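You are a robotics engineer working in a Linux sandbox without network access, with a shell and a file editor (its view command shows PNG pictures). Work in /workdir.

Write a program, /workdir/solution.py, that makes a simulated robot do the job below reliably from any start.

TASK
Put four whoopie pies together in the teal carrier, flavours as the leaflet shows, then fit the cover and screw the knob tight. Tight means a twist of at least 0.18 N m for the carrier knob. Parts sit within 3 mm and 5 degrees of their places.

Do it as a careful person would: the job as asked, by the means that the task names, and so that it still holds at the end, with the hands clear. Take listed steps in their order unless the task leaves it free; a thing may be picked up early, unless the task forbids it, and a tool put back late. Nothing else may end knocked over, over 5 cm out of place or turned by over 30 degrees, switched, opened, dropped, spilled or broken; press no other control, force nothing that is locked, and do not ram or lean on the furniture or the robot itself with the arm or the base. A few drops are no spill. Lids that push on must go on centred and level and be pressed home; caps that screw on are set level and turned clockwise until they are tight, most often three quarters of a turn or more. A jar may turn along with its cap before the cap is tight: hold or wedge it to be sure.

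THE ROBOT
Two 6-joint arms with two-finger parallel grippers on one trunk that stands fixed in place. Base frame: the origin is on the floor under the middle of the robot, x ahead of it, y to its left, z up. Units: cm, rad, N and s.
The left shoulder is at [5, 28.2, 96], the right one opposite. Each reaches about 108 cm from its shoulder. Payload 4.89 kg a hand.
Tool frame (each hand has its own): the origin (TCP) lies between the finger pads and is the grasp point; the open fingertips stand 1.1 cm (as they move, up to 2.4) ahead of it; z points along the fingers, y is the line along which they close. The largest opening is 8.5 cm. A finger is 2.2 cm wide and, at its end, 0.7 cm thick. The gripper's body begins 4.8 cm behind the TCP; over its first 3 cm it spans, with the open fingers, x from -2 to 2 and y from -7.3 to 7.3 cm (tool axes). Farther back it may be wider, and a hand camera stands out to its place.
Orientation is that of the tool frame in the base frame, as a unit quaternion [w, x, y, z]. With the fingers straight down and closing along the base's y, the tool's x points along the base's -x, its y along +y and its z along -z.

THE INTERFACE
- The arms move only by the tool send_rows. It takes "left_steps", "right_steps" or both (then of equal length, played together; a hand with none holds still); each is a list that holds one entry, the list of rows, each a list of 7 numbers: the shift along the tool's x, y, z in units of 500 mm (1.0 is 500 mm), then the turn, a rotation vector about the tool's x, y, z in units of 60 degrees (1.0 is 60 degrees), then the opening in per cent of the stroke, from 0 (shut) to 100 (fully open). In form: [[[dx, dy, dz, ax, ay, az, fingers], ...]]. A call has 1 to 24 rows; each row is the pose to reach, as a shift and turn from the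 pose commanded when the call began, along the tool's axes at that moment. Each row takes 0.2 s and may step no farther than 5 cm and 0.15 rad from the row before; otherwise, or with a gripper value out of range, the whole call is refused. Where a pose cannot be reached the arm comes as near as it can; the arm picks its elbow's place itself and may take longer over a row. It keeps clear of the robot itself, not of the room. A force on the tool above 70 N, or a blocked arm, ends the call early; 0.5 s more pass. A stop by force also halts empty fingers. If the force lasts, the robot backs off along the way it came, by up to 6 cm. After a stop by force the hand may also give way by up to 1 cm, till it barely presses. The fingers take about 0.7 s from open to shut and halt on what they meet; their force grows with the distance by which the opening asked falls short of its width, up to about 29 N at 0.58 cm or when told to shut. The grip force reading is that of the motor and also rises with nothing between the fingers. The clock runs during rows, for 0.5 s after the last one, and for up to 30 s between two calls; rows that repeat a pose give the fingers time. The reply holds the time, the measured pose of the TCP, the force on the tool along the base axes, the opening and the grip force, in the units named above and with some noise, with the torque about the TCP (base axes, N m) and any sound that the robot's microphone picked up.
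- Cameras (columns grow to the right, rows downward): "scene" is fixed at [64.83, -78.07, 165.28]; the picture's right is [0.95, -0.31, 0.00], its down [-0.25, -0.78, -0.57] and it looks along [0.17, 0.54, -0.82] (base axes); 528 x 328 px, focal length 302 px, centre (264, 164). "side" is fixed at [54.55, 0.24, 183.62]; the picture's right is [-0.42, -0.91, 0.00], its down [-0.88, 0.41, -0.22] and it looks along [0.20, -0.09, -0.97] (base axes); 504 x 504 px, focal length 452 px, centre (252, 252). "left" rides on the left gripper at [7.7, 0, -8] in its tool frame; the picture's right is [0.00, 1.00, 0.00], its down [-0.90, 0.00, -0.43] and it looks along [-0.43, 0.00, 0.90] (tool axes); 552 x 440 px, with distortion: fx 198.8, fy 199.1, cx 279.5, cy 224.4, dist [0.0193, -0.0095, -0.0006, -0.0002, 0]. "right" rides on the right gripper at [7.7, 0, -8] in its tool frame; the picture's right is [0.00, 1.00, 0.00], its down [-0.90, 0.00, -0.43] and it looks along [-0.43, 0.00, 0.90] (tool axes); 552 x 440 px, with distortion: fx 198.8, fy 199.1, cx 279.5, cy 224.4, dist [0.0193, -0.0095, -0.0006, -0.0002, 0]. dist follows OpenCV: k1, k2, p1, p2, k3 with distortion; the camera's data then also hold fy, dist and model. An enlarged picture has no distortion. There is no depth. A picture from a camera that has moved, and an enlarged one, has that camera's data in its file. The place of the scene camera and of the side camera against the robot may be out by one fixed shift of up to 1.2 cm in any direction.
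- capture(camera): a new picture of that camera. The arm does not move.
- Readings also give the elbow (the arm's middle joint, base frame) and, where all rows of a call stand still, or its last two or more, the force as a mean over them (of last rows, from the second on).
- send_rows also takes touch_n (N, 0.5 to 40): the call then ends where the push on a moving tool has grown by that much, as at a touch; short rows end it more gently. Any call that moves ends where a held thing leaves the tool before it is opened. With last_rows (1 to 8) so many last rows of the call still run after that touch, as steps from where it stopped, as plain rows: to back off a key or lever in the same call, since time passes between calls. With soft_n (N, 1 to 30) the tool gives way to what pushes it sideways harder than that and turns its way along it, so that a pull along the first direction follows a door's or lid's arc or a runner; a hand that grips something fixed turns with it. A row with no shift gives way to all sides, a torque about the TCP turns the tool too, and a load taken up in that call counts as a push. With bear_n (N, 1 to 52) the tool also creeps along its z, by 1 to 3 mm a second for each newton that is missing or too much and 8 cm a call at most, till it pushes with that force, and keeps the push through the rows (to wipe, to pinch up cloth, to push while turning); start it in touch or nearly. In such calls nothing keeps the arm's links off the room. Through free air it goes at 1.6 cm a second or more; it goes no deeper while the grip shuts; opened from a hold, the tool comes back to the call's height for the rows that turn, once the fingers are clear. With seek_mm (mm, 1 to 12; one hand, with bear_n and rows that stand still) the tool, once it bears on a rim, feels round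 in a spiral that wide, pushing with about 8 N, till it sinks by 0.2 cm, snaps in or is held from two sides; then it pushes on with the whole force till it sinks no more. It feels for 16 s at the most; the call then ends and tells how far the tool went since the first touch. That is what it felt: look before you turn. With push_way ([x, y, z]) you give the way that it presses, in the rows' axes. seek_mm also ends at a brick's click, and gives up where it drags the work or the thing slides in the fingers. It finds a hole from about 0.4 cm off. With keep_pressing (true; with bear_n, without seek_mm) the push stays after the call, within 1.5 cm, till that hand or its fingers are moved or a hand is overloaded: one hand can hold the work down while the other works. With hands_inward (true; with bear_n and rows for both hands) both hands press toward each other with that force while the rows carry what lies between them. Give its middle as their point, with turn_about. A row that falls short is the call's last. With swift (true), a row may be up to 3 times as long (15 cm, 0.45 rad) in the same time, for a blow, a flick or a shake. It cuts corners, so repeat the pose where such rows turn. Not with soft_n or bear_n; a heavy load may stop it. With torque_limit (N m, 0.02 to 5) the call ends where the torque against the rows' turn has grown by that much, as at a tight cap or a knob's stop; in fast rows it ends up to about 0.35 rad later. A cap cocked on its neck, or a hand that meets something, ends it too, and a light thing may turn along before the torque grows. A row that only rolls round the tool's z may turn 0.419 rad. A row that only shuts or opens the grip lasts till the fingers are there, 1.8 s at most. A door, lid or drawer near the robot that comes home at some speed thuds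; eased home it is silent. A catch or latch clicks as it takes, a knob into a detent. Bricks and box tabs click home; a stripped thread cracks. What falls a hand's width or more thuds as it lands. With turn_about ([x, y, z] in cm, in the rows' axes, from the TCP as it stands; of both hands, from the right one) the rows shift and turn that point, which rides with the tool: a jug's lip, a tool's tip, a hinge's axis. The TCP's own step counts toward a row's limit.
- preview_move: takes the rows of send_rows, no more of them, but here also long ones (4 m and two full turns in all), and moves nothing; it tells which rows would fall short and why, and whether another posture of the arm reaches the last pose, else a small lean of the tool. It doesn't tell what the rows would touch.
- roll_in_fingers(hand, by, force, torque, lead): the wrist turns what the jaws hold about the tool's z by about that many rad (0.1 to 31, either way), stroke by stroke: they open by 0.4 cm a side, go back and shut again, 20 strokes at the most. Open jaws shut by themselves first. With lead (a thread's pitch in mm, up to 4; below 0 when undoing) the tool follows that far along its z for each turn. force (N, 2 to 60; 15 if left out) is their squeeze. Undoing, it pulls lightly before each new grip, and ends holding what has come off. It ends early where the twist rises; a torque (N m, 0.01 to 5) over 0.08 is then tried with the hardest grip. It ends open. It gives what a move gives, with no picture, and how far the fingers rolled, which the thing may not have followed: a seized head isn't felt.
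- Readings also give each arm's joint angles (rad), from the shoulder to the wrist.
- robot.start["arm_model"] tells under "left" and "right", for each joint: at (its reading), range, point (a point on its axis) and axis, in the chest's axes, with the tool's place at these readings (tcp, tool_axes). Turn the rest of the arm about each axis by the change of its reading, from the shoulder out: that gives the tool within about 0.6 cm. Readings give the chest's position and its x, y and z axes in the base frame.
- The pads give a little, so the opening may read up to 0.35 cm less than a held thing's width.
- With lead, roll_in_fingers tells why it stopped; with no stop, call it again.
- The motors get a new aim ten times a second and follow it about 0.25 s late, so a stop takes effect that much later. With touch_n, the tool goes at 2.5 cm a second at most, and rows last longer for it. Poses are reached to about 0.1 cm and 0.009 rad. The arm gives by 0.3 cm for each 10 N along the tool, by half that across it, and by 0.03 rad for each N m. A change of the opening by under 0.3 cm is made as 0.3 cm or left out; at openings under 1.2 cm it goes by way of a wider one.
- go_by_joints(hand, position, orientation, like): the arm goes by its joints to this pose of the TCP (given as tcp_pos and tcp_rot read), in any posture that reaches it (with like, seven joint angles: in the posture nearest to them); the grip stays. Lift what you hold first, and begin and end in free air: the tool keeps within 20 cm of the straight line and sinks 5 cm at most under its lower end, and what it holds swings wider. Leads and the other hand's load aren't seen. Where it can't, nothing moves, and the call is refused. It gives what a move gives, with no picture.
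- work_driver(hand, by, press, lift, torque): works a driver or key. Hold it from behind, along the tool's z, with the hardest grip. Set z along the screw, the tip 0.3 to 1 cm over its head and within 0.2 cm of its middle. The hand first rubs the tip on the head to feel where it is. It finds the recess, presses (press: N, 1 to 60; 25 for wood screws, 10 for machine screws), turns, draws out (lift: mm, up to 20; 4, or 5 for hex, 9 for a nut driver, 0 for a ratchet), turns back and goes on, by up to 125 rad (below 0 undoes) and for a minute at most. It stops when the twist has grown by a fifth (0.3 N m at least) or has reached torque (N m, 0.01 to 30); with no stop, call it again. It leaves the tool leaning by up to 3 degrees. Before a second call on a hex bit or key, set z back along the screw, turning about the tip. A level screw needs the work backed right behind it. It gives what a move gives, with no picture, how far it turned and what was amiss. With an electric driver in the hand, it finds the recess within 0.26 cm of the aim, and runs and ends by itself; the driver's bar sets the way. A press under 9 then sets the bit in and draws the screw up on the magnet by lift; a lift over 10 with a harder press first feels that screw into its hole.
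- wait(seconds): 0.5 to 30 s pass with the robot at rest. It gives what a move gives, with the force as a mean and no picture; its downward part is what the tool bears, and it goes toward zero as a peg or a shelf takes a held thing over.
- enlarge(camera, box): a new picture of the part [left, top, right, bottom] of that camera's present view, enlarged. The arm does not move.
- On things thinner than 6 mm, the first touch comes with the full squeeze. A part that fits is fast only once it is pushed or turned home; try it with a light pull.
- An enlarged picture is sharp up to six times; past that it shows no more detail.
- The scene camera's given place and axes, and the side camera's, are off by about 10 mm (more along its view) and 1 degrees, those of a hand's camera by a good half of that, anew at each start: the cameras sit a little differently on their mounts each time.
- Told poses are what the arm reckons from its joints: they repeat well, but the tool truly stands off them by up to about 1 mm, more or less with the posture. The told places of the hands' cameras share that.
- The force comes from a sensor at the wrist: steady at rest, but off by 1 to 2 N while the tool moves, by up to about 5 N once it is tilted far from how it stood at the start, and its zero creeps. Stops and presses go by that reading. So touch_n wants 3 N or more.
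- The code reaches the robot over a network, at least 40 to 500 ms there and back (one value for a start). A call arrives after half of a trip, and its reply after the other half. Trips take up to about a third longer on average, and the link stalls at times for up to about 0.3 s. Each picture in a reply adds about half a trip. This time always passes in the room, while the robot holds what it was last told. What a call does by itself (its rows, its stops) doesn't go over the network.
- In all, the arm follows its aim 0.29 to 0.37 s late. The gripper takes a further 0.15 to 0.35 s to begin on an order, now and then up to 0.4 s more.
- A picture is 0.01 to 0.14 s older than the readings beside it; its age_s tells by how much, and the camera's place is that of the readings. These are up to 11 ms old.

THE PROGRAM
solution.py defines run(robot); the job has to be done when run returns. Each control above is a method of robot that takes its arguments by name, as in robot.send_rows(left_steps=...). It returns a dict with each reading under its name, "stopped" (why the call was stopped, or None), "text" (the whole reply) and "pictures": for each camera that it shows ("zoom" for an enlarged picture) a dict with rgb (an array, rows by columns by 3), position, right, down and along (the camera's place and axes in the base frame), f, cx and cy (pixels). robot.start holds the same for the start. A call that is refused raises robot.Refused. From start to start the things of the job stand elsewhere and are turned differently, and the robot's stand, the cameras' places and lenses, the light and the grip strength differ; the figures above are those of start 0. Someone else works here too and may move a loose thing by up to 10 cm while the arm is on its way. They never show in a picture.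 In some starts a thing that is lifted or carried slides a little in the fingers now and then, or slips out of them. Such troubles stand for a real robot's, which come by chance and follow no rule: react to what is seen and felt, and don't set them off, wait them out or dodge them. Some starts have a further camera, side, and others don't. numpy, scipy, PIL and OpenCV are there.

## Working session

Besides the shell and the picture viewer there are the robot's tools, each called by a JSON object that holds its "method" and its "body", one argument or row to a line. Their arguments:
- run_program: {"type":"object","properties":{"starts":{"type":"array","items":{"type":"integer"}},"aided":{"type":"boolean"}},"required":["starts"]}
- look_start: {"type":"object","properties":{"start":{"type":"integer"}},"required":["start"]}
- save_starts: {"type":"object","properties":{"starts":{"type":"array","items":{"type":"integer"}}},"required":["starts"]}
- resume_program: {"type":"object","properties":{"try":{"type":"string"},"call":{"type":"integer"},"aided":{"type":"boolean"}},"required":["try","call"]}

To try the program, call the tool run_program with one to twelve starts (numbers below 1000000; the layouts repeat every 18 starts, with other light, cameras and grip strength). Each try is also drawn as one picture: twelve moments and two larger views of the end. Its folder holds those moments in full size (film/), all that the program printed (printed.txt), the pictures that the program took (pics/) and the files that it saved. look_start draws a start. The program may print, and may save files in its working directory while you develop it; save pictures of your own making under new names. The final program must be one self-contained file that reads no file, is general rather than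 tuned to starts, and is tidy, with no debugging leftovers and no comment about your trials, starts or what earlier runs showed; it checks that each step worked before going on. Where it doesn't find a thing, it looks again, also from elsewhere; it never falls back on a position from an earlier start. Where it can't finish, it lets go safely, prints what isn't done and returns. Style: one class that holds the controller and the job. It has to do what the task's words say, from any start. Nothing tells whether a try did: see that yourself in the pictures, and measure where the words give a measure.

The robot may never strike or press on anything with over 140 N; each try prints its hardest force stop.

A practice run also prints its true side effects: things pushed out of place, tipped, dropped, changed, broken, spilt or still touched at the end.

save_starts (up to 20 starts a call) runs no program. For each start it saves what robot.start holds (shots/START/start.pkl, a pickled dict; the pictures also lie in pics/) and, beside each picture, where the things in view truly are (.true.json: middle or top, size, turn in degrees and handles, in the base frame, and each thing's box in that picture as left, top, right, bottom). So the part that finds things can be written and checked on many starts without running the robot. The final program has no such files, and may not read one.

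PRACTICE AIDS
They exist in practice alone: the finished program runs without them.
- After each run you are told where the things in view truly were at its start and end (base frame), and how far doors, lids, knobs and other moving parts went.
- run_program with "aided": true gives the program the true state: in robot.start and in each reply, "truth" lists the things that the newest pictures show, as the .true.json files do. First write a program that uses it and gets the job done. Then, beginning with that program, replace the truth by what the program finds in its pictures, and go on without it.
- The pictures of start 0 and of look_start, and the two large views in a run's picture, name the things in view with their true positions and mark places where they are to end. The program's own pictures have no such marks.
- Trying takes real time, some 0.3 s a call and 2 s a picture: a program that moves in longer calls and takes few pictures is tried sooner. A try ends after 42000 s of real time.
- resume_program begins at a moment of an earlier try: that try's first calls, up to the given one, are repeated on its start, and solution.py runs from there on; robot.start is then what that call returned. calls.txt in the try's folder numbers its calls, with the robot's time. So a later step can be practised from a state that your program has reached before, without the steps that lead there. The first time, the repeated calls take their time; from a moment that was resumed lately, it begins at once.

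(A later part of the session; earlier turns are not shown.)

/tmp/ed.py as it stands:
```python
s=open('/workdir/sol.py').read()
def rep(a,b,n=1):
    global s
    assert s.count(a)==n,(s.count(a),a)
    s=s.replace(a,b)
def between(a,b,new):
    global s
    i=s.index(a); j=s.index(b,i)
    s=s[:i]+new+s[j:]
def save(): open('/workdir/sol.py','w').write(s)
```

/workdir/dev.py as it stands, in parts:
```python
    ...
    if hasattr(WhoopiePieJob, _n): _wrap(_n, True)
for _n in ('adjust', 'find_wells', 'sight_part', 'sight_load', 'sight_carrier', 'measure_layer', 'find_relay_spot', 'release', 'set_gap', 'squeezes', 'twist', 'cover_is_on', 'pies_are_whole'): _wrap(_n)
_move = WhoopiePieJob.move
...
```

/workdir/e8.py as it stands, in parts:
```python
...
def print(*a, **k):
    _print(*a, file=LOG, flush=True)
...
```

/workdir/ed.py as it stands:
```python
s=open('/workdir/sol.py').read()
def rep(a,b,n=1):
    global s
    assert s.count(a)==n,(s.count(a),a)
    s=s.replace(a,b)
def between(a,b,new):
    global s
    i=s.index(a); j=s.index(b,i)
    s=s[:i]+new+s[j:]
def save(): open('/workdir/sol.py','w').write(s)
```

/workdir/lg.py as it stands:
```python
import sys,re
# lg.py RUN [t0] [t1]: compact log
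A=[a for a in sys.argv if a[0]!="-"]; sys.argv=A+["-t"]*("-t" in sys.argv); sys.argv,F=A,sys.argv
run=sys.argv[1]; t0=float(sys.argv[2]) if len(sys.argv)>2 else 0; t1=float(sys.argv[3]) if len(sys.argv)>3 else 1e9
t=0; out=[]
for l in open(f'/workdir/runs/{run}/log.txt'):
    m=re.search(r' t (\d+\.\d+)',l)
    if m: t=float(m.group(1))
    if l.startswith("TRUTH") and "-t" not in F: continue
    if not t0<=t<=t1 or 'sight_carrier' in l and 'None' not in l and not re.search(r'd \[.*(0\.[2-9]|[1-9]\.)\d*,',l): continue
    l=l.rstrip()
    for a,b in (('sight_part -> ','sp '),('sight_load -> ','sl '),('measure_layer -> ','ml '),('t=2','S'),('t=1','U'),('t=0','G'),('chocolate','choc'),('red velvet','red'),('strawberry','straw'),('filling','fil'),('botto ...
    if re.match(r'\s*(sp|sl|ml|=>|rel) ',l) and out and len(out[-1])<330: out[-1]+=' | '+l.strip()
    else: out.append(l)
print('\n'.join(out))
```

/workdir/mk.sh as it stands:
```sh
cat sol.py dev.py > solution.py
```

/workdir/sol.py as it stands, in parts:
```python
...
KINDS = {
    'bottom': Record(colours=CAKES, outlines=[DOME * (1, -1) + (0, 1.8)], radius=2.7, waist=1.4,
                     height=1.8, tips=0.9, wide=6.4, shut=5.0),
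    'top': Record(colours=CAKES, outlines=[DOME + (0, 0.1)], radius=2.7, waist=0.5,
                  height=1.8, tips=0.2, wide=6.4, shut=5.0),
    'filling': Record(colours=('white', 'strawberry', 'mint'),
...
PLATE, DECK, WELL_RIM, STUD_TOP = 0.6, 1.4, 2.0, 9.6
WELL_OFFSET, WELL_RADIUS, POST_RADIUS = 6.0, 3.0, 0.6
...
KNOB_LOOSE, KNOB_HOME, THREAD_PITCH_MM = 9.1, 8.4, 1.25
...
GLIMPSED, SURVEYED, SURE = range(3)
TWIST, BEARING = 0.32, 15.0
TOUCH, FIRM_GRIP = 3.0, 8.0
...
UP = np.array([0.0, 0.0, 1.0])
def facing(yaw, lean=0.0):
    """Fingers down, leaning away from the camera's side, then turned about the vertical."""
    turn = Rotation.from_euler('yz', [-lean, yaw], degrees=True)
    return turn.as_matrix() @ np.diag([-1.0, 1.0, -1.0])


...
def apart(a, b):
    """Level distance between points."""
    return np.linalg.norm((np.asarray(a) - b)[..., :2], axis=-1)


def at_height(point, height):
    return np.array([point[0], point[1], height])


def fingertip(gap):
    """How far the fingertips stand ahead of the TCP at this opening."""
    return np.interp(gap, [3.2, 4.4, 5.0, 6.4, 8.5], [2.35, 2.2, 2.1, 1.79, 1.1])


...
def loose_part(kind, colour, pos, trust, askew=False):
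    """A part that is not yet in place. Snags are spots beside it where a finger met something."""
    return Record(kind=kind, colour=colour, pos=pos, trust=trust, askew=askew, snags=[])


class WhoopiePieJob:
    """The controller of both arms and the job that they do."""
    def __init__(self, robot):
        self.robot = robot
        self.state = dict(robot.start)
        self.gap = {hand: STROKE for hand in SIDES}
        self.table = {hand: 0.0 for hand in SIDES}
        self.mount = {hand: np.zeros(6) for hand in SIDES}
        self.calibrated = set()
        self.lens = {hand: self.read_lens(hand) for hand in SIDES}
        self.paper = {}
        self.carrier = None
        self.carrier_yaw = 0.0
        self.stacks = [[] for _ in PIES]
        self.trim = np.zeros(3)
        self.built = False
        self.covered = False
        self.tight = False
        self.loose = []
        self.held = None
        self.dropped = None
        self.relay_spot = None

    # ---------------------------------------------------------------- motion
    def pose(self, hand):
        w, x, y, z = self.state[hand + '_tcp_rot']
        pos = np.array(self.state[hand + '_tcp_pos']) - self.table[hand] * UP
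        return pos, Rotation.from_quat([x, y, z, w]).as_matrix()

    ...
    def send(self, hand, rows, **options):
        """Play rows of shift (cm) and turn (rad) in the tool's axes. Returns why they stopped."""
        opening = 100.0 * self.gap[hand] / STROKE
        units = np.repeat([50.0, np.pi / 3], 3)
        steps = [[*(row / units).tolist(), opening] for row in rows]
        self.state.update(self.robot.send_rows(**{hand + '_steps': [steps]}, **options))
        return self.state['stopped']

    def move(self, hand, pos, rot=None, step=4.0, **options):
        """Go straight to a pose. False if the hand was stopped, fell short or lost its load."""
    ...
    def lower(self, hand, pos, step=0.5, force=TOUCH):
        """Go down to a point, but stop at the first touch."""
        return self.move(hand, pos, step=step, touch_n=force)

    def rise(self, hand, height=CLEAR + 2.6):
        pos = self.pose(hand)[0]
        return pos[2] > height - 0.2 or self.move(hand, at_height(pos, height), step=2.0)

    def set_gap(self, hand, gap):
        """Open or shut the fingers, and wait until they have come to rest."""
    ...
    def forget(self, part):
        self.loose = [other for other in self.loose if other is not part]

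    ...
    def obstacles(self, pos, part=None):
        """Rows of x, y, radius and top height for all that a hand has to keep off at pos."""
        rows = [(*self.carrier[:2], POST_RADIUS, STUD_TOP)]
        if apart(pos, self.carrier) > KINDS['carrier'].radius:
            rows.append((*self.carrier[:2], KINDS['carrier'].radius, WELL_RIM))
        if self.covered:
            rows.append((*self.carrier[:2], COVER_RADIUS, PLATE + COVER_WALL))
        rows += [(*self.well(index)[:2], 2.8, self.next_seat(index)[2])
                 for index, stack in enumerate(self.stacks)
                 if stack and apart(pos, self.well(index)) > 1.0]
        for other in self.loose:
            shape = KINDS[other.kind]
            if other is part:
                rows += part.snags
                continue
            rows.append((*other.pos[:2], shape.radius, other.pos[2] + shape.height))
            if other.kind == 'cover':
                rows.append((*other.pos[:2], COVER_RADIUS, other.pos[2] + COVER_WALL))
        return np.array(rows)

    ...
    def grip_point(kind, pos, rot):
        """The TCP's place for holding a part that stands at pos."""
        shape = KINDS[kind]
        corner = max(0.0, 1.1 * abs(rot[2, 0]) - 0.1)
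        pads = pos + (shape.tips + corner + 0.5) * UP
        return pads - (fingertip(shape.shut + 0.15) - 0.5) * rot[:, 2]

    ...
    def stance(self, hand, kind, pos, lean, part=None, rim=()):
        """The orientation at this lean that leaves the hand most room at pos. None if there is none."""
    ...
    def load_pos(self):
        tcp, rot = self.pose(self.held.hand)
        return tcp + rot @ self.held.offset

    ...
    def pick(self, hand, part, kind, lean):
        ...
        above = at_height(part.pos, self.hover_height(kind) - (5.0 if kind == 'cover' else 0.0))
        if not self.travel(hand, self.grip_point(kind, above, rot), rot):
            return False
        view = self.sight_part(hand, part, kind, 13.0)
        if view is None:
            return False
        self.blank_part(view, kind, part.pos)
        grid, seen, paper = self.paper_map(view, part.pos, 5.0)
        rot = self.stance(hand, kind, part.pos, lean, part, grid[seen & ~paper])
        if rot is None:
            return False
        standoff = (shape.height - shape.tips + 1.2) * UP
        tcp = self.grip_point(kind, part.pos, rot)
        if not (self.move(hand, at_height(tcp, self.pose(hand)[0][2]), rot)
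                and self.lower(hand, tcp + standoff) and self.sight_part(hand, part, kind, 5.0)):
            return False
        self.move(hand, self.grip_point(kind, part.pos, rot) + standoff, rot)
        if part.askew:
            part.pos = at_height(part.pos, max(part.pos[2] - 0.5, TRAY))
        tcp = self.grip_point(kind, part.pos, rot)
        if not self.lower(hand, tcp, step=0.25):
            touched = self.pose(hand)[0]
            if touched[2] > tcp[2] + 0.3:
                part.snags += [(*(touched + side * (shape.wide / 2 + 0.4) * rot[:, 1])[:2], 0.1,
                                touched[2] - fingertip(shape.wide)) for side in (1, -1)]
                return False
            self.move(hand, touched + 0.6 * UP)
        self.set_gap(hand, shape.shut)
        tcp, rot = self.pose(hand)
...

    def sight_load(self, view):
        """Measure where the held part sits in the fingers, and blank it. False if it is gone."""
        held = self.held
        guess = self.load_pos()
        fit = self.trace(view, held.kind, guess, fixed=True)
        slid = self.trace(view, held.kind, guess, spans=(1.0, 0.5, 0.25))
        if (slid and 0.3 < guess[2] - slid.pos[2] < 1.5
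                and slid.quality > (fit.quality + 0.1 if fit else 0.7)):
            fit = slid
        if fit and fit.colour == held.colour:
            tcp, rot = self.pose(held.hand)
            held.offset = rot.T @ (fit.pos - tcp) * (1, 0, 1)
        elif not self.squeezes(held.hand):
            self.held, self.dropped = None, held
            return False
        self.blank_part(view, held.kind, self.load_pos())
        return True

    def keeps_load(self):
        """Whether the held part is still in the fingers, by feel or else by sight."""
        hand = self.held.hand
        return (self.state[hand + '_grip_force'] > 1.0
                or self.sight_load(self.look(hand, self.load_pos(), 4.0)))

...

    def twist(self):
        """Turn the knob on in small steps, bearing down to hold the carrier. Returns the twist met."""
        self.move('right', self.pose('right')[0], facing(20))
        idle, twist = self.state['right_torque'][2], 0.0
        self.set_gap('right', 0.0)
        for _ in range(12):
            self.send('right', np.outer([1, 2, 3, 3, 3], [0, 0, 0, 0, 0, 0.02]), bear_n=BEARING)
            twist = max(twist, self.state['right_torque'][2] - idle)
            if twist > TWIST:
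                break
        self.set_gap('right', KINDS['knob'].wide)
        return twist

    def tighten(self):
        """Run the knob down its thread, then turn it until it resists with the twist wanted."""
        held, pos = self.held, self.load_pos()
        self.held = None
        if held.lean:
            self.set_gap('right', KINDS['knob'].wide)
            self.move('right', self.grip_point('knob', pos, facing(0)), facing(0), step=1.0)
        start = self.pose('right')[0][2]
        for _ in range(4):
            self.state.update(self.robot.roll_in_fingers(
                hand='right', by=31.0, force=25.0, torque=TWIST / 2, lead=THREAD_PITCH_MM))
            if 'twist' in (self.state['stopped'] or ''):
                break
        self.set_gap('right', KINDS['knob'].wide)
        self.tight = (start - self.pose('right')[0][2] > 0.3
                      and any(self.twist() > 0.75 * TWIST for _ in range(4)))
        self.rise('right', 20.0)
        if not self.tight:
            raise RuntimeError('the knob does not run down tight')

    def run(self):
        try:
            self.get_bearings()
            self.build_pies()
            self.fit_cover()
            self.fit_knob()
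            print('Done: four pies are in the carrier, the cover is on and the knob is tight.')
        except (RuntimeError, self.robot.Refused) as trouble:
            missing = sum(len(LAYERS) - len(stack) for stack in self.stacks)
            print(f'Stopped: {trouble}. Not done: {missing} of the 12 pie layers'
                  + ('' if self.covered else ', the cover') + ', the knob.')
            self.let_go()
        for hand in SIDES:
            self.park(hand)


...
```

```bash
cd /workdir; grep -v undone runs/027_start46/exp.txt | cut -c1-170; grep undone runs/027_start46/exp.txt | tr -d ' \n' | sed 's/undone/ /g'
```

```text
0 15.0 [0.03, 0.32, 0.18, 0.33] [-2.2, -2.3, 16.4] rrier-87.0 cover-86.0  knob-116.0 [79.7, -16.4, 78.8]
1 None [-0.04, 0.05, 0.03, 0.15, 0.08, -0.02] [-0.9, -0.7, 0.2] rrier-96.0 cover-95.0  knob-123.0 [79.7, -16.3, 78.8]
2 15.0 [-0.01, 0.2, 0.31, 0.27, 0.41] [-4.1, -0.7, 14.4] rrier-96.0 cover-95.0  knob-118.0 [79.8, -16.4, 78.8]
3 15.0 [-0.1, 0.23, 0.25, 0.3, 0.37] [-3.7, -1.2, 15.6] rrier-97.0 cover-96.0  knob-117.0 [79.9, -16.4, 78.8]
4 None [-0.07, 0.04, -0.03, 0.13, -0.03, -0.12] [-0.6, -1.4, -0.5] rrier-99.0 cover-99.0  knob-119.0 [79.9, -16.4, 78.8]
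5 15.0 [-0.04, 0.13, 0.12, 0.2, 0.22, 0.36] [-2.6, 0.4, 16.0] rrier-99.0 cover-98.0  knob-118.0 [79.9, -16.3, 78.8]
6 15.0 [0.05, 0.18, 0.16, 0.28, 0.36] [-3.1, 2.0, 15.8] rrier-99.0 cover-98.0  knob-116.0 [79.9, -16.4, 78.8]
7 None [0.05, 0.13, -0.08, 0.19, 0.27, 0.04] [-0.8, -1.1, -0.5] rrier-101.0 cover-101.0  knob-118.0 [80.0, -16.4, 78.8]
8 15.0 [-0.03, -0.03, 0.09, 0.15, 0.15, 0.18] [-2.0, -2.1, 16.1] rrier-101.0 cover-100.0  knob-113.0 [80.0, -16.3, 78.8]
9 15.0 [0.0, -0.01, 0.03, 0.13, 0.16, 0.21] [-6.2, 1.9, 16.8] rrier-101.0 cover-100.0  knob-112.0 [80.0, -16.3, 78.8]
10 None [-0.03, 0.01, 0.01, -0.06, -0.1, -0.08] [-0.4, -0.6, 0.0] rrier-103.0 cover-102.0  knob-111.0 [80.0, -16.3, 78.8]
11 15.0 [0.0, -0.02, 0.01, 0.05, 0.08, 0.16] [-2.1, 1.5, 16.3] rrier-102.0 cover-101.0  knob-110.0 [80.0, -16.3, 78.8]
12 15.0 [-0.03, 0.02, 0.01, 0.02, 0.1, 0.16] [-3.0, 0.8, 13.8] rrier-102.0 cover-101.0  knob-109.0 [80.0, -16.3, 78.8]
13 None [-0.02, 0.0, 0.01, 0.01, 0.04, 0.13] [2.1, 2.5, -0.6] rrier-102.0 cover-101.0  knob-109.0 [80.0, -16.3, 78.8]
14 15.0 [-0.01, 0.02, 0.0, 0.03, 0.05, 0.11] [-3.0, 1.3, 14.5] rrier-102.0 cover-101.0  knob-108.0 [80.1, -16.3, 78.8]
15 15.0 [-0.03, 0.0, 0.0, -0.01, 0.0, 0.12] [-4.4, -2.2, 15.6] rrier-102.0 cover-101.0  knob-107.0 [80.1, -16.3, 78.8]
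16 None [-0.04, 0.01, 0.01, -0.01, 0.0, 0.08] [0.8, 2.8, 2.4] rrier-102.0 cover-101.0  knob-106.0 [80.1, -16.3, 78.8]
17 15.0 [-0.01, 0.02, 0.02, 0.02, 0.03, -0.01] [-4.1, -2.1, 15.1] rrier-102.0 cover-101.0  knob-105.0 [80.1, -16.2, 78.8]
18 15.0 [-0.05, -0.05, 0.01, 0.01, 0.03, 0.04] [-2.9, 0.8, 14.4] rrier-102.0 cover-101.0  knob-103.0 [80.1, -16.2, 78.8]
19 None [-0.03, 0.02, 0.02, 0.02, 0.02, 0.03] [-0.8, 3.8, 0.2] rrier-102.0 cover-101.0  knob-102.0 [80.2, -16.2, 78.8]
20 15.0 [-0.03, 0.02, 0.0, 0.01, 0.01, 0.01] [-3.4, -1.0, 14.8] rrier-102.0 cover-101.0  knob-101.0 [80.2, -16.2, 78.8]
21 15.0 [0.0, 0.01, 0.01, 0.0, 0.0, 0.02] [-2.5, 0.3, 14.4] rrier-102.0 cover-101.0  knob-101.0 [80.2, -16.2, 78.8]
22 None [0.02, 0.02, 0.0, 0.01, 0.02, 0.03] [-0.6, 4.1, -0.2] rrier-102.0 cover-101.0  knob-101.0 [80.2, -16.2, 78.8]
23 15.0 [-0.01, 0.01, 0.01, 0.02, 0.02, 0.0] [-5.0, 2.4, 16.4] rrier-102.0 cover-101.0  knob-101.0 [80.2, -16.3, 78.8]
24 15.0 [-0.05, 0.0, 0.01, 0.02, 0.02, 0.02] [-2.3, 2.4, 14.6] rrier-102.0 cover-101.0  knob-100.0 [80.2, -16.2, 78.8]
25 None [-0.02, 0.0, 0.0, -0.02, 0.0, 0.03] [2.1, 2.9, -0.1] rrier-102.0 cover-101.0  knob-99.0 [80.2, -16.2, 78.8]
26 15.0 [-0.04, 0.0, 0.01, 0.02, 0.02, 0.0] [-4.6, 0.8, 15.7] rrier-102.0 cover-101.0  knob-97.0 [80.2, -16.1, 78.8]
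27 15.0 [0.01, 0.03, 0.04, 0.04, 0.04, 0.04] [-5.7, 6.7, 14.9] rrier-102.0 cover-101.0  knob-97.0 [80.3, -16.2, 78.8]
28 None [-0.02, 0.0, 0.04, 0.05, 0.05, 0.05] [-1.0, 3.9, 0.4] rrier-102.0 cover-101.0  knob-96.0 [80.3, -16.2, 78.8]
29 15.0 [-0.02, 0.02, 0.02, 0.03, 0.03, 0.03] [-2.7, 0.5, 14.2] rrier-102.0 cover-101.0  knob-96.0 [80.3, -16.2, 78.8]
30 15.0 [-0.01, 0.04, 0.04, 0.02, 0.05, 0.04] [-5.5, 5.1, 14.3] rrier-102.0 cover-101.0  knob-95.0 [80.3, -16.2, 78.8]
31 None [-0.01, 0.04, 0.03, 0.04, 0.03, 0.04] [-0.3, 4.0, 0.2] rrier-102.0 cover-101.0  knob-95.0 [80.3, -16.3, 78.8]
32 15.0 [-0.03, 0.0, 0.01, 0.01, 0.0, 0.02] [-4.6, -0.4, 14.5] rrier-102.0 cover-101.0  knob-94.0 [80.3, -16.2, 78.8]
33 15.0 [-0.03, 0.02, 0.02, 0.03, 0.02, 0.04] [-4.9, 2.2, 15.2] rrier-102.0 cover-101.0  knob-93.0 [80.3, -16.2, 78.8]
34 None [0.04, 0.03, 0.03, 0.05, 0.04, 0.01] [-1.5, 3.9, -0.2] rrier-102.0 cover-102.0  knob-93.0 [80.3, -16.3, 78.8]
35 15.0 [-0.03, 0.01, 0.01, 0.0, 0.03, 0.01] [-1.3, -1.4, 14.8] rrier-103.0 cover-102.0  knob-92.0 [80.3, -16.3, 78.8]
36 15.0 [-0.02, 0.01, 0.01, 0.01, 0.01, 0.02] [-1.7, 2.0, 14.5] rrier-103.0 cover-102.0  knob-91.0 [80.3, -16.2, 78.8]
37 None [-0.02, 0.02, 0.04, 0.04, 0.03, 0.04] [-0.6, 4.5, 0.0] rrier-103.0 cover-102.0  knob-90.0 [80.3, -16.3, 78.8]
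38 15.0 [0.0, 0.01, 0.01, 0.03, 0.03, 0.02] [-5.0, 2.3, 15.2] rrier-103.0 cover-102.0  knob-89.0 [80.4, -16.3, 78.8]
39 15.0 [-0.01, 0.01, 0.01, 0.01, 0.01, 0.03] [-2.7, 1.2, 14.6] rrier-103.0 cover-102.0  knob-88.0 [80.4, -16.2, 78.8]
40 None [0.0, 0.01, 0.03, 0.05, 0.04, 0.05] [-0.7, 4.1, 0.0] rrier-103.0 cover-102.0  knob-88.0 [80.4, -16.2, 78.8]
41 15.0 [-0.01, 0.02, 0.01, 0.03, 0.02, 0.04] [-2.8, 2.5, 14.5] rrier-103.0 cover-102.0  knob-87.0 [80.4, -16.2, 78.8]
42 15.0 [-0.02, 0.03, 0.04, 0.03, 0.05, 0.04] [-5.2, 2.6, 15.1] rrier-103.0 cover-102.0  knob-87.0 [80.4, -16.2, 78.8]
43 None [0.0, 0.0, 0.0, 0.02, 0.01, 0.03] [0.1, -0.3, 2.5] rrier-103.0 cover-102.0  knob-86.0 [80.4, -16.1, 78.8]
44 15.0 [-0.01, 0.05, 0.04, 0.04, 0.03, 0.04] [-4.0, 5.0, 13.9] rrier-103.0 cover-102.0  knob-85.0 [80.4, -16.2, 78.8]
 -0.37 -0.02 -0.14 -0.15 0.05 -0.05 -0.03 -0.05 -0.06 -0.04 -0.04 -0.05 -0.05 -0.02 -0.03 -0.05 -0.05 -0.07 -0.05 -0.05 -0.04 -0.04 -0.03 -0.04 -0.04 -0.04 -0.04 -0.04 -0.02 -0.05 -0.04 -0.05 -0.07 -0.04 -0.06 -0.07 -0.05 0.0 -0.07 -0.05 -0.05 -0.06 -0.04 -0.05 -0.05
```

```bash
cd /workdir; cat sol.py > solution.py; cat >> solution.py <<'EOF'

def run(robot):
    job = WhoopiePieJob.__new__(WhoopiePieJob)
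    job.robot = robot; job.state = dict(robot.start); job.gap = {'left': 4.8, 'right': 2.8}; job.table = {'left': 74.0, 'right': 74.0}; job.held = None
    out = open('exp.txt', 'w'); rng = np.random.default_rng(1)
    def truth():
        L = robot.capture(camera='right').get('truth') or []
        T = {t['name']: t for t in L}; c = np.array(T['pie carrier']['centre'])
        return c, ' '.join('%s%s' % (k[-5:], T[k]['yaw']) for k in ('pie carrier', 'carrier cover', 'carrier knob') if k in T), [round(float(apart(t['centre'], c)), 2) for t in L if 'cap' in t['name'] and t['centre'][2] < 77]
    job.state.update(robot.roll_in_fingers(hand='right', by=31.0, force=25.0, torque=TWIST / 2, lead=THREAD_PITCH_MM))
    job.set_gap('right', 4.8)
    base = job.pose('right')[0]
    c, *rest = truth(); print('first', c, *rest, file=out, flush=True); c0 = c
    for k in range(36):
        torque = (0.16, 0.06)[k % 2]
        job.move('right', base + c - c0 + np.r_[rng.normal(0, 0.04, 2), rng.uniform(-.2, .1)], facing(-30))
        job.set_gap('right', 0.0)
        job.send('right', np.outer([*range(1, 11), 10, 10], [0, 0, 0, 0, 0, -rng.uniform(0.08, 0.14)]), bear_n=12.0)
        job.set_gap('right', 4.8)
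        c, *before = truth(); t0 = job.state['time_s']
        job.state.update(robot.roll_in_fingers(hand='right', by=6.0, force=25.0, torque=torque, lead=THREAD_PITCH_MM))
        r = job.state['fingers rolled'], job.state['strokes'], round(job.state['time_s'] - t0), (job.state['stopped'] or '')[:40]
        c, *rest = truth()
        print(k, torque, before[0], '->', *rest, c, r, file=out, flush=True)
        job.set_gap('right', 4.8)
EOF
python -c "import solution"
```

```text
(no output)
```

{"method": "resume_program", "body": {
  "try": "025_start46",
  "call": 480,
  "aided": true
}}

```text
start 46: the program ran to its end; ended at 2101 s after 400 calls; force stops 0; side effects: none; picture: runs/028_start46/film.png
truly, at the start (base frame, cm): pie carrier middle [79.8, -16.4, 78.8], turned -99.0 degrees; chocolate cake cap middle [74.9, 7.7, 75.3], turned 164.0 degrees; marshmallow filling middle [84.5, -35.2, 75.0], turned -87.0 degrees; chocolate cake cap middle [77.2, 16.0, 75.3], turned -106.0 degrees; red velvet cake cap middle [66.6, 10.0, 75.3], turned -156.0 degrees; marshmallow filling middle [68.1, -44.0, 75.0], turned -87.0 degrees; red velvet cake cap middle [85.5, 13.7, 75.3], turned -36.0 degrees; chocolate cake cap middle [79.5, 24.2, 75.3], turned -116.0 degrees; mint filling middle [67.7, -36.0, 75.0], turned -87.0 degrees; chocolate cake cap middle [71.2, 26.6, 75.3], turned 34.0 degrees; vanilla cake cap middle [68.9, 18.3, 75.3], turned -76.0 degrees; strawberry filling middle [76.0, -35.6, 75.0], turned -87.0 degrees; vanilla cake cap middle [83.2, 5.4, 75.3], turned 104.0 degrees; carrier cover middle [82.2, -51.6, 78.3], turned -87.0 degrees; carrier knob middle [87.8, 21.9, 75.9], turned -106.0 degrees; cake tray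 middle [77.2, 16.0, 74.5], turned -106.0 degrees
truly, at the end (base frame, cm): pie carrier middle [79.5, -15.9, 78.8], turned -78.0 degrees; chocolate cake cap middle [84.7, -19.3, 76.3], turned -180.0 degrees; marshmallow filling middle [74.2, -12.5, 77.8], turned -116.0 degrees; chocolate cake cap middle [84.7, -19.4, 79.4], turned -129.0 degrees; red velvet cake cap middle [76.2, -21.1, 76.3], turned -135.0 degrees; marshmallow filling middle [76.2, -21.2, 77.8], turned -66.0 degrees; red velvet cake cap middle [76.2, -21.1, 79.4], turned -24.0 degrees; chocolate cake cap middle [74.2, -12.5, 76.3], turned -99.0 degrees; mint filling middle [84.7, -19.3, 77.8], turned -72.0 degrees; chocolate cake cap middle [74.2, -12.6, 79.4], turned 16.0 degrees; vanilla cake cap middle [83.0, -10.7, 76.3], turned -55.0 degrees; strawberry filling middle [83.0, -10.7, 77.8], turned -43.0 degrees; vanilla cake cap middle [82.9, -10.7, 79.4], turned 125.0 degrees; carrier cover middle [79.6, -16.0, 78.5], turned -77.0 degrees; carrier knob middle [79.5, -15.9, 83.9], turned -82.0 degrees; leaflet middle [108.2, -11.0, 87.3], turned -93.0 degrees
```

```bash
cd /workdir; cut -c1-210 runs/028_start46/exp.txt | sed 's/the twist at the wrist rose/TW/; s/rrier//g; s/cover/c/g; s/ knob/k/g'
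```

```text
first [ 79.7 -16.4  78.8] -87.0 c-86.0 k-116.0 [6.1, 6.09, 6.16, 6.16]
0 0.16 -87.0 c-86.0 k-38.0 -> -87.0 c-86.0 k-98.0 [6.1, 6.02, 6.16, 6.16] [ 79.7 -16.4  78.8] (0.663, 2, 15, 'TW to the torqu')
1 0.06 -87.0 c-86.0 k-38.0 -> -87.0 c-86.0 k-94.0 [6.02, 6.09, 6.16, 6.22] [ 79.7 -16.4  78.8] (0.663, 2, 16, 'TW to the torqu')
2 0.16 -87.0 c-86.0 k-30.0 -> -87.0 c-86.0 k-116.0 [6.09, 6.09, 6.16, 6.22] [ 79.7 -16.4  78.8] (1.065, 3, 16, 'TW to the torqu')
3 0.06 -87.0 c-86.0 k-55.0 -> -87.0 c-86.0 k-92.0 [6.01, 6.16, 6.24, 6.16] [ 79.8 -16.4  78.8] (0.524, 2, 16, 'TW to the torqu')
4 0.16 -87.0 c-86.0 k-37.0 -> -87.0 c-86.0 k-96.0 [6.01, 6.16, 6.3, 6.16] [ 79.8 -16.4  78.8] (0.663, 2, 16, 'TW to the torqu')
5 0.06 -87.0 c-86.0 k-17.0 -> -86.0 c-86.0 k-106.0 [6.16, 6.16, 6.17, 6.16] [ 79.7 -16.3  78.8] (1.065, 3, 17, 'TW to the torqu')
6 0.16 -86.0 c-85.0 k-51.0 -> -86.0 c-85.0 k-98.0 [6.16, 6.16, 6.17, 6.16] [ 79.7 -16.3  78.8] (0.663, 2, 16, 'TW to the torqu')
7 0.06 -86.0 c-85.0 k-31.0 -> -87.0 c-86.0 k-91.0 [6.16, 6.16, 6.24, 6.22] [ 79.7 -16.3  78.8] (0.663, 2, 16, 'TW to the torqu')
8 0.16 -86.0 c-86.0 k-44.0 -> -87.0 c-86.0 k-98.0 [6.09, 6.16, 6.24, 6.16] [ 79.8 -16.3  78.8] (0.663, 2, 16, 'TW to the torqu')
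9 0.06 -87.0 c-86.0 k-30.0 -> -87.0 c-86.0 k-95.0 [6.16, 6.09, 6.23, 6.22] [ 79.7 -16.3  78.8] (0.681, 2, 16, 'TW to the torqu')
10 0.16 -87.0 c-86.0 k-20.0 -> -88.0 c-87.0 k-113.0 [6.09, 6.08, 6.23, 6.15] [ 79.7 -16.3  78.8] (1.065, 3, 17, 'TW to the torqu')
11 0.06 -88.0 c-87.0 k-62.0 -> -88.0 c-87.0 k-91.0 [6.09, 6.08, 6.23, 6.22] [ 79.7 -16.3  78.8] (0.454, 2, 16, 'TW to the torqu')
12 0.16 -88.0 c-87.0 k-39.0 -> -88.0 c-87.0 k-99.0 [6.09, 6.08, 6.3, 6.29] [ 79.7 -16.3  78.8] (0.681, 2, 15, 'TW to the torqu')
13 0.06 -88.0 c-87.0 k-24.0 -> -88.0 c-87.0 k-100.0 [6.16, 6.16, 6.16, 6.22] [ 79.7 -16.2  78.8] (1.065, 3, 16, 'TW to the torqu')
14 0.16 -88.0 c-87.0 k-44.0 -> -89.0 c-88.0 k-111.0 [6.08, 6.15, 6.23, 6.08] [ 79.8 -16.2  78.8] (0.768, 2, 16, 'TW to the torqu')
15 0.06 -89.0 c-88.0 k-36.0 -> -89.0 c-88.0 k-93.0 [6.08, 6.15, 6.16, 6.15] [ 79.8 -16.2  78.8] (0.663, 2, 16, 'TW to the torqu')
16 0.16 -89.0 c-88.0 k-20.0 -> -91.0 c-90.0 k-117.0 [6.16, 6.22, 6.22, 6.23] [ 79.8 -16.2  78.8] (1.414, 3, 16, 'TW to the torqu')
17 0.06 -91.0 c-90.0 k-40.0 -> -91.0 c-90.0 k-95.0 [6.15, 6.15, 6.22, 6.23] [ 79.8 -16.2  78.8] (0.663, 2, 16, 'TW to the torqu')
18 0.16 -91.0 c-90.0 k-26.0 -> -91.0 c-90.0 k-116.0 [6.08, 6.16, 6.29, 6.23] [ 79.8 -16.2  78.8] (1.065, 3, 16, 'TW to the torqu')
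19 0.06 -91.0 c-90.0 k-47.0 -> -91.0 c-90.0 k-96.0 [6.15, 6.08, 6.29, 6.23] [ 79.8 -16.2  78.8] (0.663, 2, 16, 'TW to the torqu')
20 0.16 -91.0 c-90.0 k-22.0 -> -92.0 c-91.0 k-119.0 [6.23, 6.16, 6.22, 6.24] [ 79.7 -16.1  78.8] (1.431, 3, 17, 'TW to the torqu')
21 0.06 -92.0 c-91.0 k-60.0 -> -92.0 c-91.0 k-96.0 [6.23, 6.23, 6.22, 6.24] [ 79.7 -16.1  78.8] (0.524, 2, 16, 'TW to the torqu')
22 0.16 -92.0 c-91.0 k-37.0 -> -93.0 c-92.0 k-121.0 [6.24, 6.16, 6.23, 6.24] [ 79.7 -16.1  78.8] (1.065, 3, 16, 'TW to the torqu')
23 0.06 -93.0 c-92.0 k-72.0 -> -93.0 c-92.0 k-99.0 [6.24, 6.23, 6.23, 6.24] [ 79.7 -16.1  78.8] (0.332, 2, 14, 'TW to the torqu')
24 0.16 -93.0 c-92.0 k-31.0 -> -93.0 c-92.0 k-114.0 [6.24, 6.23, 6.23, 6.24] [ 79.7 -16.1  78.8] (1.065, 3, 16, 'TW to the torqu')
25 0.06 -93.0 c-92.0 k-40.0 -> -93.0 c-92.0 k-97.0 [6.24, 6.23, 6.23, 6.24] [ 79.7 -16.1  78.8] (0.681, 2, 17, 'TW to the torqu')
26 0.16 -93.0 c-92.0 k-17.0 -> -93.0 c-92.0 k-119.0 [6.16, 6.23, 6.3, 6.24] [ 79.7 -16.1  78.8] (1.431, 3, 16, 'TW to the torqu')
27 0.06 -92.0 c-91.0 k-64.0 -> -92.0 c-91.0 k-97.0 [6.23, 6.23, 6.3, 6.3] [ 79.7 -16.1  78.8] (0.506, 2, 16, 'TW to the torqu')
28 0.16 -92.0 c-91.0 k-38.0 -> -90.0 c-89.0 k-121.0 [6.15, 6.22, 6.29, 6.22] [ 79.7 -16.1  78.8] (1.065, 3, 16, 'TW to the torqu')
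29 0.06 -90.0 c-89.0 k-71.0 -> -90.0 c-89.0 k-94.0 [6.22, 6.22, 6.29, 6.22] [ 79.7 -16.   78.8] (0.14, 2, 14, 'TW to the torqu')
30 0.16 -90.0 c-89.0 k-33.0 -> -89.0 c-88.0 k-120.0 [6.22, 6.15, 6.29, 6.22] [ 79.6 -16.   78.8] (1.065, 3, 16, 'TW to the torqu')
31 0.06 -89.0 c-88.0 k-65.0 -> -89.0 c-88.0 k-93.0 [6.22, 6.22, 6.29, 6.22] [ 79.6 -16.   78.8] (0.454, 2, 15, 'TW to the torqu')
32 0.16 -89.0 c-88.0 k-14.0 -> -78.0 c-77.0 k-106.0 [6.21, 6.16, 6.3, 6.27] [ 79.5 -16.   78.8] (1.431, 3, 16, 'TW to the torqu')
33 0.06 -78.0 c-77.0 k-40.0 -> -78.0 c-77.0 k-83.0 [6.21, 6.16, 6.3, 6.27] [ 79.5 -16.   78.8] (0.663, 2, 15, 'TW to the torqu')
34 0.16 -78.0 c-77.0 k-35.0 -> -78.0 c-77.0 k-89.0 [6.21, 6.24, 6.24, 6.21] [ 79.5 -15.9  78.8] (0.663, 2, 16, 'TW to the torqu')
35 0.06 -78.0 c-77.0 k-26.0 -> -78.0 c-77.0 k-82.0 [6.21, 6.16, 6.3, 6.27] [ 79.5 -15.9  78.8] (0.663, 2, 16, 'TW to the torqu')
```

```bash
cd /workdir
cat > q.py <<'EOF'
exec(open('/workdir/ed.py').read())
# snags live with the job until a grip succeeds
rep('''    """A part that is not yet in place. Snags are spots beside it where a finger met something."""
    return Record(kind=kind, colour=colour, pos=pos, trust=trust, askew=askew, snags=[])''',
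'''    """A part that is not yet in place. An askew one leans or lies on something else."""
    return Record(kind=kind, colour=colour, pos=pos, trust=trust, askew=askew)''')
rep("        self.dropped = None\n        self.relay_spot","        self.dropped = None\n        self.snags = []\n        self.relay_spot")
rep("        rows = [(*self.carrier[:2], POST_RADIUS, STUD_TOP)]\n","        rows = [(*self.carrier[:2], POST_RADIUS, STUD_TOP)] + self.snags\n")
rep("""            shape = KINDS[other.kind]
            if other is part:
                rows += part.snags
                continue
""","""            if other is part:
                continue
            shape = KINDS[other.kind]
""")
rep("""        rot = self.stance(hand, kind, part.pos, lean, part, grid[seen & ~paper])
""","""        rim = seen & ~paper & (cv2.dilate(np.uint8(paper), np.ones((9, 9))) > 0)
        rot = self.stance(hand, kind, part.pos, lean, part, grid[rim])
""")
between("        if not self.lower(hand, tcp, step=0.25):","    def sight_load",'''        # Until this grip has worked, the next one keeps away from where its fingers go.
        retry = any(apart(part.pos, snag[:3]) < shape.wide for snag in self.snags)
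        self.snags += [(*(part.pos + side * (shape.wide / 2 + 0.4) * rot[:, 1])[:2], 0.1,
                        part.pos[2] + shape.height) for side in (1, -1)]
        if not self.lower(hand, tcp, step=0.25):
            touched = self.pose(hand)[0]
            if not retry or touched[2] > tcp[2] + 0.6:
                return False
            self.move(hand, touched + 0.45 * UP)
        self.set_gap(hand, shape.shut)
        tcp, rot = self.pose(hand)
        self.forget(part)
        self.held = Record(hand=hand, kind=kind, colour=part.colour, lean=lean, source=part.pos,
                           offset=rot.T @ (part.pos - tcp) * (1, 0, 1))
        if not (self.rise(hand, tcp[2] + 2.5) and self.keeps_load()):
            return False
        self.snags = []
        return True

''')
rep("TWIST, BEARING = 0.32, 15.0","RUN_DOWN_TWIST, TIGHT_TWIST, FULL_TWIST, BEARING = 0.06, 0.22, 0.27, 15.0")
between("    def twist(self):","    def run(self):",'''    def twist(self):
        """Turn the knob on in small steps, bearing down so that the carrier does not turn along.

        Returns the highest twist that lasted for two steps in a row.
        """
        knob = at_height(self.pose('right')[0], KNOB_HOME)
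        self.set_gap('right', KINDS['knob'].wide)
        self.move('right', self.grip_point('knob', knob, facing(20)), facing(20), step=1.0)
        idle, last, twist = self.state['right_torque'][2], 0.0, 0.0
        self.set_gap('right', 0.0)
        for _ in range(12):
            self.send('right', np.outer([1, 2, 3, 3, 3], [0, 0, 0, 0, 0, 0.017]), bear_n=BEARING)
            now = self.state['right_torque'][2] - idle
            twist, last = max(twist, min(last, now)), now
            if twist > FULL_TWIST:
                break
        self.set_gap('right', KINDS['knob'].wide)
        return twist

    def knob_is_home(self):
        """Whether the knob's top, felt with shut fingers, is as low as the end of its thread."""
        home = at_height(self.pose('right')[0], KNOB_HOME + KINDS['knob'].height + fingertip(0.0))
        self.rise('right', home[2] + 1.5)
        self.set_gap('right', 0.0)
        self.lower('right', home - 0.6 * UP, step=0.15)
        return abs(self.pose('right')[0][2] - home[2]) < 0.35

    def tighten(self):
        """Run the knob down its thread lightly, then turn it until it has the twist wanted."""
        held, pos = self.held, self.load_pos()
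        self.held = None
        if held.lean:
            self.set_gap('right', KINDS['knob'].wide)
            self.move('right', self.grip_point('knob', pos, facing(0)), facing(0), step=1.0)
        limit = RUN_DOWN_TWIST
        for _ in range(10):
            self.state.update(self.robot.roll_in_fingers(
                hand='right', by=31.0, force=25.0, torque=limit, lead=THREAD_PITCH_MM))
            if 'twist' in (self.state['stopped'] or ''):
                if any(self.twist() > TIGHT_TWIST for _ in range(2)):
                    self.tight = self.knob_is_home()
                    break
                limit += 0.02
        self.rise('right', 20.0)
        if not self.tight:
            raise RuntimeError('the knob does not run down tight')

''')
save()
EOF
python q.py; sed -i "s/'cover_is_on', 'pies_are_whole')/'cover_is_on', 'pies_are_whole', 'knob_is_home')/" dev.py; sh mk.sh; python -c "import solution"; grep -n "TWIST\|snags" sol.py; python lg.py 025_start44 60 420 | cut -c1-380;
```

```text
58:RUN_DOWN_TWIST, TIGHT_TWIST, FULL_TWIST, BEARING = 0.06, 0.22, 0.27, 15.0
165:        self.snags = []
819:        rows = [(*self.carrier[:2], POST_RADIUS, STUD_TOP)] + self.snags
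924:        retry = any(apart(part.pos, snag[:3]) < shape.wide for snag in self.snags)
925:        self.snags += [(*(part.pos + side * (shape.wide / 2 + 0.4) * rot[:, 1])[:2], 0.1,
939:        self.snags = []
1240:            if twist > FULL_TWIST:
1260:        limit = RUN_DOWN_TWIST
1265:                if any(self.twist() > TIGHT_TWIST for _ in range(2)):
add_layer 0 t 89.50
 pick R <bot red [72.99,17.07,0.4] U> bot 0 t 89.50 | sp R <bot red [73.08,16.92,0.4] S> bot 13 = v21 | sp R <bot red [73.08,16.96,0.4] S> bot 5 = v22 | => True [-0.0,-0.0,2.95] 5.13 1.50 yaw0 lean-0 | sl v23 = True [-0.04,-0.0,2.95] 5.13 1.40 | sl v24 = True [-0.05,-0.0,2.95] 5.13 1.40 | rel <bot red [80.67,-14.58,1.46] S>
 inspect [0] t 164.10 | ml v25 0 = [-0.04,0.04] | => True
add_layer 1 t 164.10
 find_relay_spot -> <bot vanilla [74.07,25.6,0.4] U> bot = [73.39,17.5,0.4]
 pick L <bot vanilla [74.07,25.6,0.4] U> bot 0 t 170.50 | sp L <bot vanilla [74.07,25.62,0.4] S> bot 13 = v27 | sp L <bot vanilla [74.07,25.62,0.4] S> bot 5 = v28 | => True [0.01,0.0,2.9] 5.09 1.20 yaw0 lean-0
 put_down [73.39,17.5,0.4] t 195.10 | rel <bot vanilla [73.39,17.44,0.42] S>
 recover t 209.80
 pick R <bot vanilla [73.39,17.44,0.42] S> bot 4 t 209.80 | sp R <bot vanilla [73.48,17.4,0.4] S> bot 13 = v29 | sp R <bot vanilla [73.48,17.4,0.4] S> bot 5 = None | => False
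 recover t 224.40
 survey 0 bot vanilla t 227.20
  inspect t 227.20 | ml v31 0 = [-0.03,0.06] | => True
 survey -> = None <fil white [74.64,-39.56,0.4] U>
   <fil mint [75.2,-31.59,0.4] U>
   <fil straw [83.48,-32.16,0.4] U>
   <cover teal [87.78,-48.78,0.4] U>
   <fil white [91.91,-32.71,0.4] U>
   <top vanilla [90.08,14.9,0.4] U>
   <top choc [75.16,34.14,0.4] U>
   <bot choc [81.52,15.98,0.4] U>
   <bot choc [83.68,33.06,0.4] U>
   <top choc [82.61,24.52,0.4] U>
   <knob white [92.42,32.0,0.4] U>
   <top red [91.14,23.44,0.4] U>
   <bot vanilla [75.23,25.94,0.4] U> {'R': np.float32(0.13339402),'L': np.float32(0.15587209)} [85.12,-10.66]
 find_relay_spot -> <bot vanilla [75.23,25.94,0.4] U> bot = [73.39,17.5,0.4]
 pick L <bot vanilla [75.23,25.94,0.4] U> bot 0 t 261 | sp L <bot vanilla [75.25,25.96,0.4] S> bot 13 = v39 | sp L <bot vanilla [75.28,25.97,0.4] S> bot 5 = v40 | => True [-0.0,0.0,2.97] 5.09 1.50 yaw0 lean0
 put_down [73.39,17.5,0.4] t 282 | rel <bot vanilla [73.39,17.44,0.46] S>
 recover t 296.70
 pick R <bot vanilla [73.39,17.44,0.46] S> bot 4 t 296.70 | sp R <bot vanilla [73.46,17.46,0.4] S> bot 13 = v41 | sp R <bot vanilla [73.47,17.5,0.4] S> bot 5 = v42 | => True [0.08,-0.0,3.04] 4.98 2.70 yaw-0 lean4 | sl v43 = True [0.07,-0.0,3.04] 4.98 2.10 | sl v44 = True [0.09,-0.0,3.04] 4.98 2.30 | rel <bot vanilla [89.58,-6.64,1.49] S>
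 inspect [1] t 347.30 | ml v45 1 = [-0.01,-0.05] | => True
add_layer 2 t 347.30
 find_relay_spot -> <bot choc [81.52,15.98,0.4] U> bot = [73.14,17.25,0.4]
 pick L <bot choc [81.52,15.98,0.4] U> bot 0 t 357.80 | sp L <bot choc [81.51,16.0,0.4] S> bot 13 = v47 | sp L <bot choc [81.53,16.02,0.4] S> bot 5 = v48 | sl v49 = True [-0.02,0.0,2.95] 5.09 1 | => True [-0.02,0.0,2.95] 5.09 1 yaw0 lean0
 put_down [73.14,17.25,0.4] t 382.30 | rel <bot choc [73.16,17.24,0.45] S>
 recover t 397.50
 pick R <bot choc [73.16,17.24,0.45] S> bot 0 t 397.50 | sp R <bot choc [73.19,17.25,0.4] S> bot 13 = v50 | sp R <bot choc [73.18,17.26,0.4] S> bot 5 = v51 | => True [-0.04,-0.0,3.07] 5.02 1.90 yaw-0 lean-0 | sl v52 = True [-0.05,0.0,3.07] 5.02 2.70 | sl v53 = True [-0.1,-0.0,3.07] 5.02 2.50 | rel <bot choc [89.12,-15.1,1.45] S>
```

```bash
cd /workdir; python lg.py 025_start42 380 430 | cut -c1-300; python lg.py 025_start42 630 660 | cut -c1-300; python lg.py 025_start42 900 945 | cut -c1-300; grep -B4 "pick -> = False" runs/025_start38/log.txt | cut -c1-200
```

```text
 inspect [1] t 388.60 | ml v55 1 = [-0.06,0.05] | => True
add_layer 2 t 388.60
 pick R <fil mint [74.86,-37.73,0.4] U> fil 0 t 388.60 | sp R <fil mint [74.87,-37.74,0.4] S> fil 13 = v56 | sp R <fil mint [74.87,-37.74,0.4] S> fil 5 = None | => False
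 recover t 397.80
 survey 0 fil mint t 400.10
  inspect t 400.10 | ml v58 0 = [0.12,-0.06] | ml v58 1 = [-0.05,0.06] | ml v58 2 = [0.07,0.06] | ml v58 3 = [0.15,-0.02] | => True
 survey -> = None <fil white [91.91,-37.4,0.4] U>
   <cover teal [88.92,-53.75,0.4] U>
   <top vanilla [91.86,11.35,0.4] U>
   <top choc [71.11,24.05,0.4] U>
   <top choc [81.48,17.69,0.4] U>
   <knob white [87.84,28.08,0.4] U>
   <top red [89.84,19.73,0.4] U>
   <fil mint [74.4,-47.17,0.4] U> {'R': np.float32(0.2711128),'L': np.float32(0.15087478)} [90.15,-17.37]
 pick R <fil mint [74.4,-47.17,0.4] U> fil 0 t 424.30 | sp R <fil mint [74.43,-47.11,0.4] S> fil 13 = v65 | sp R <fil mint [74.41,-47.1,0.4] S> fil 5 = v66 | => True [0.04,0.0,2.38] 4.52 2.10 yaw0 lean-0 | sl v67 = True [0.04,-0.0,2.38] 4.52 1.40 | sl v68 = True [0.05,-0.0,2.38] 4.52 2.50 | rel <fil
 recover t 634.30
  survey 0 top vanilla t 636.30
   inspect t 636.30 | ml v90 0 = [0.07,0.05] | ml v90 1 = [-0.05,0.07] | ml v90 2 = [-0.09,0.02] | ml v90 3 = [0.04,0.06] | ml v91 2 = [-0.1,0.04] | => True
  survey -> = None <cover teal [88.92,-53.73,0.4] U>
   <top choc [71.09,24.02,0.4] U>
   <top choc [81.47,17.68,0.4] U>
   <knob white [87.84,28.08,0.4] U>
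   <top vanilla [75.18,8.04,0.4] U> {'R': np.float32(0.2711128),'L': np.float32(0.15087478)} [90.17,-17.4]
 recover t 905.50
  survey 0 cover teal t 905.50
   inspect t 905.50 | ml v126 0 = [0.07,0.04] | ml v126 1 = [-0.03,0.06] | ml v126 2 = [-0.06,0.08] | ml v126 3 = [0.02,0.11] | => True
  survey -> = None <knob white [87.84,28.03,0.4] U>
   <cover teal [88.79,-53.94,0.4] U> {'R': np.float32(0.2711128),'L': np.float32(0.15087478)} [90.15,-17.38]
 pick R <cover teal [88.79,-53.94,0.4] U> cover 0 t 929.50 | sp R <cover teal [88.82,-53.9,0.4] S> cover 13 = v133 | sp R <cover teal [88.79,-53.88,0.4] S> cover 5 = v134 | => True [-0.05,-0.0,8.87] 3.80 37.40 yaw-0 lean0 | sl v135 = True [-0.07,-0.0,8.87] 3.80 36.40 | sl v136 = True [-0.1,-0.0,8.87
 cover_is_on -> = True
 pies_are_whole -> = True
  sight_part -> right <filling strawberry [73.18, -37.29, 0.4] t=2> filling 13.00 = view53
  sight_part -> right <filling strawberry [73.19, -37.28, 0.4] t=2> filling 5.00 = view54
      ! call 199 t 404.00 stopped in row 8 (right hand): the force on the tool changed by as much as was asked; the   [73.16, -37.23, 77.72] gap 5.78 0.00 F [0.00, 0.30, 0.60] T [-0.01, 0.04, -0.04] 
      ~ move right [73.19, -37.28, 2.8] None False calls 1 off [-0.03, 0.05, 0.9] yaw-20 lean-0 lower
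 pick -> = False
--
inspect -> = True
fit_cover t 808.60
 pick right <cover teal [81.56, -52.3, 0.4] t=1> cover 0 t 808.60
  sight_part -> right <cover teal [81.56, -52.3, 0.4] t=1> cover 13.00 = None
 pick -> = False
```

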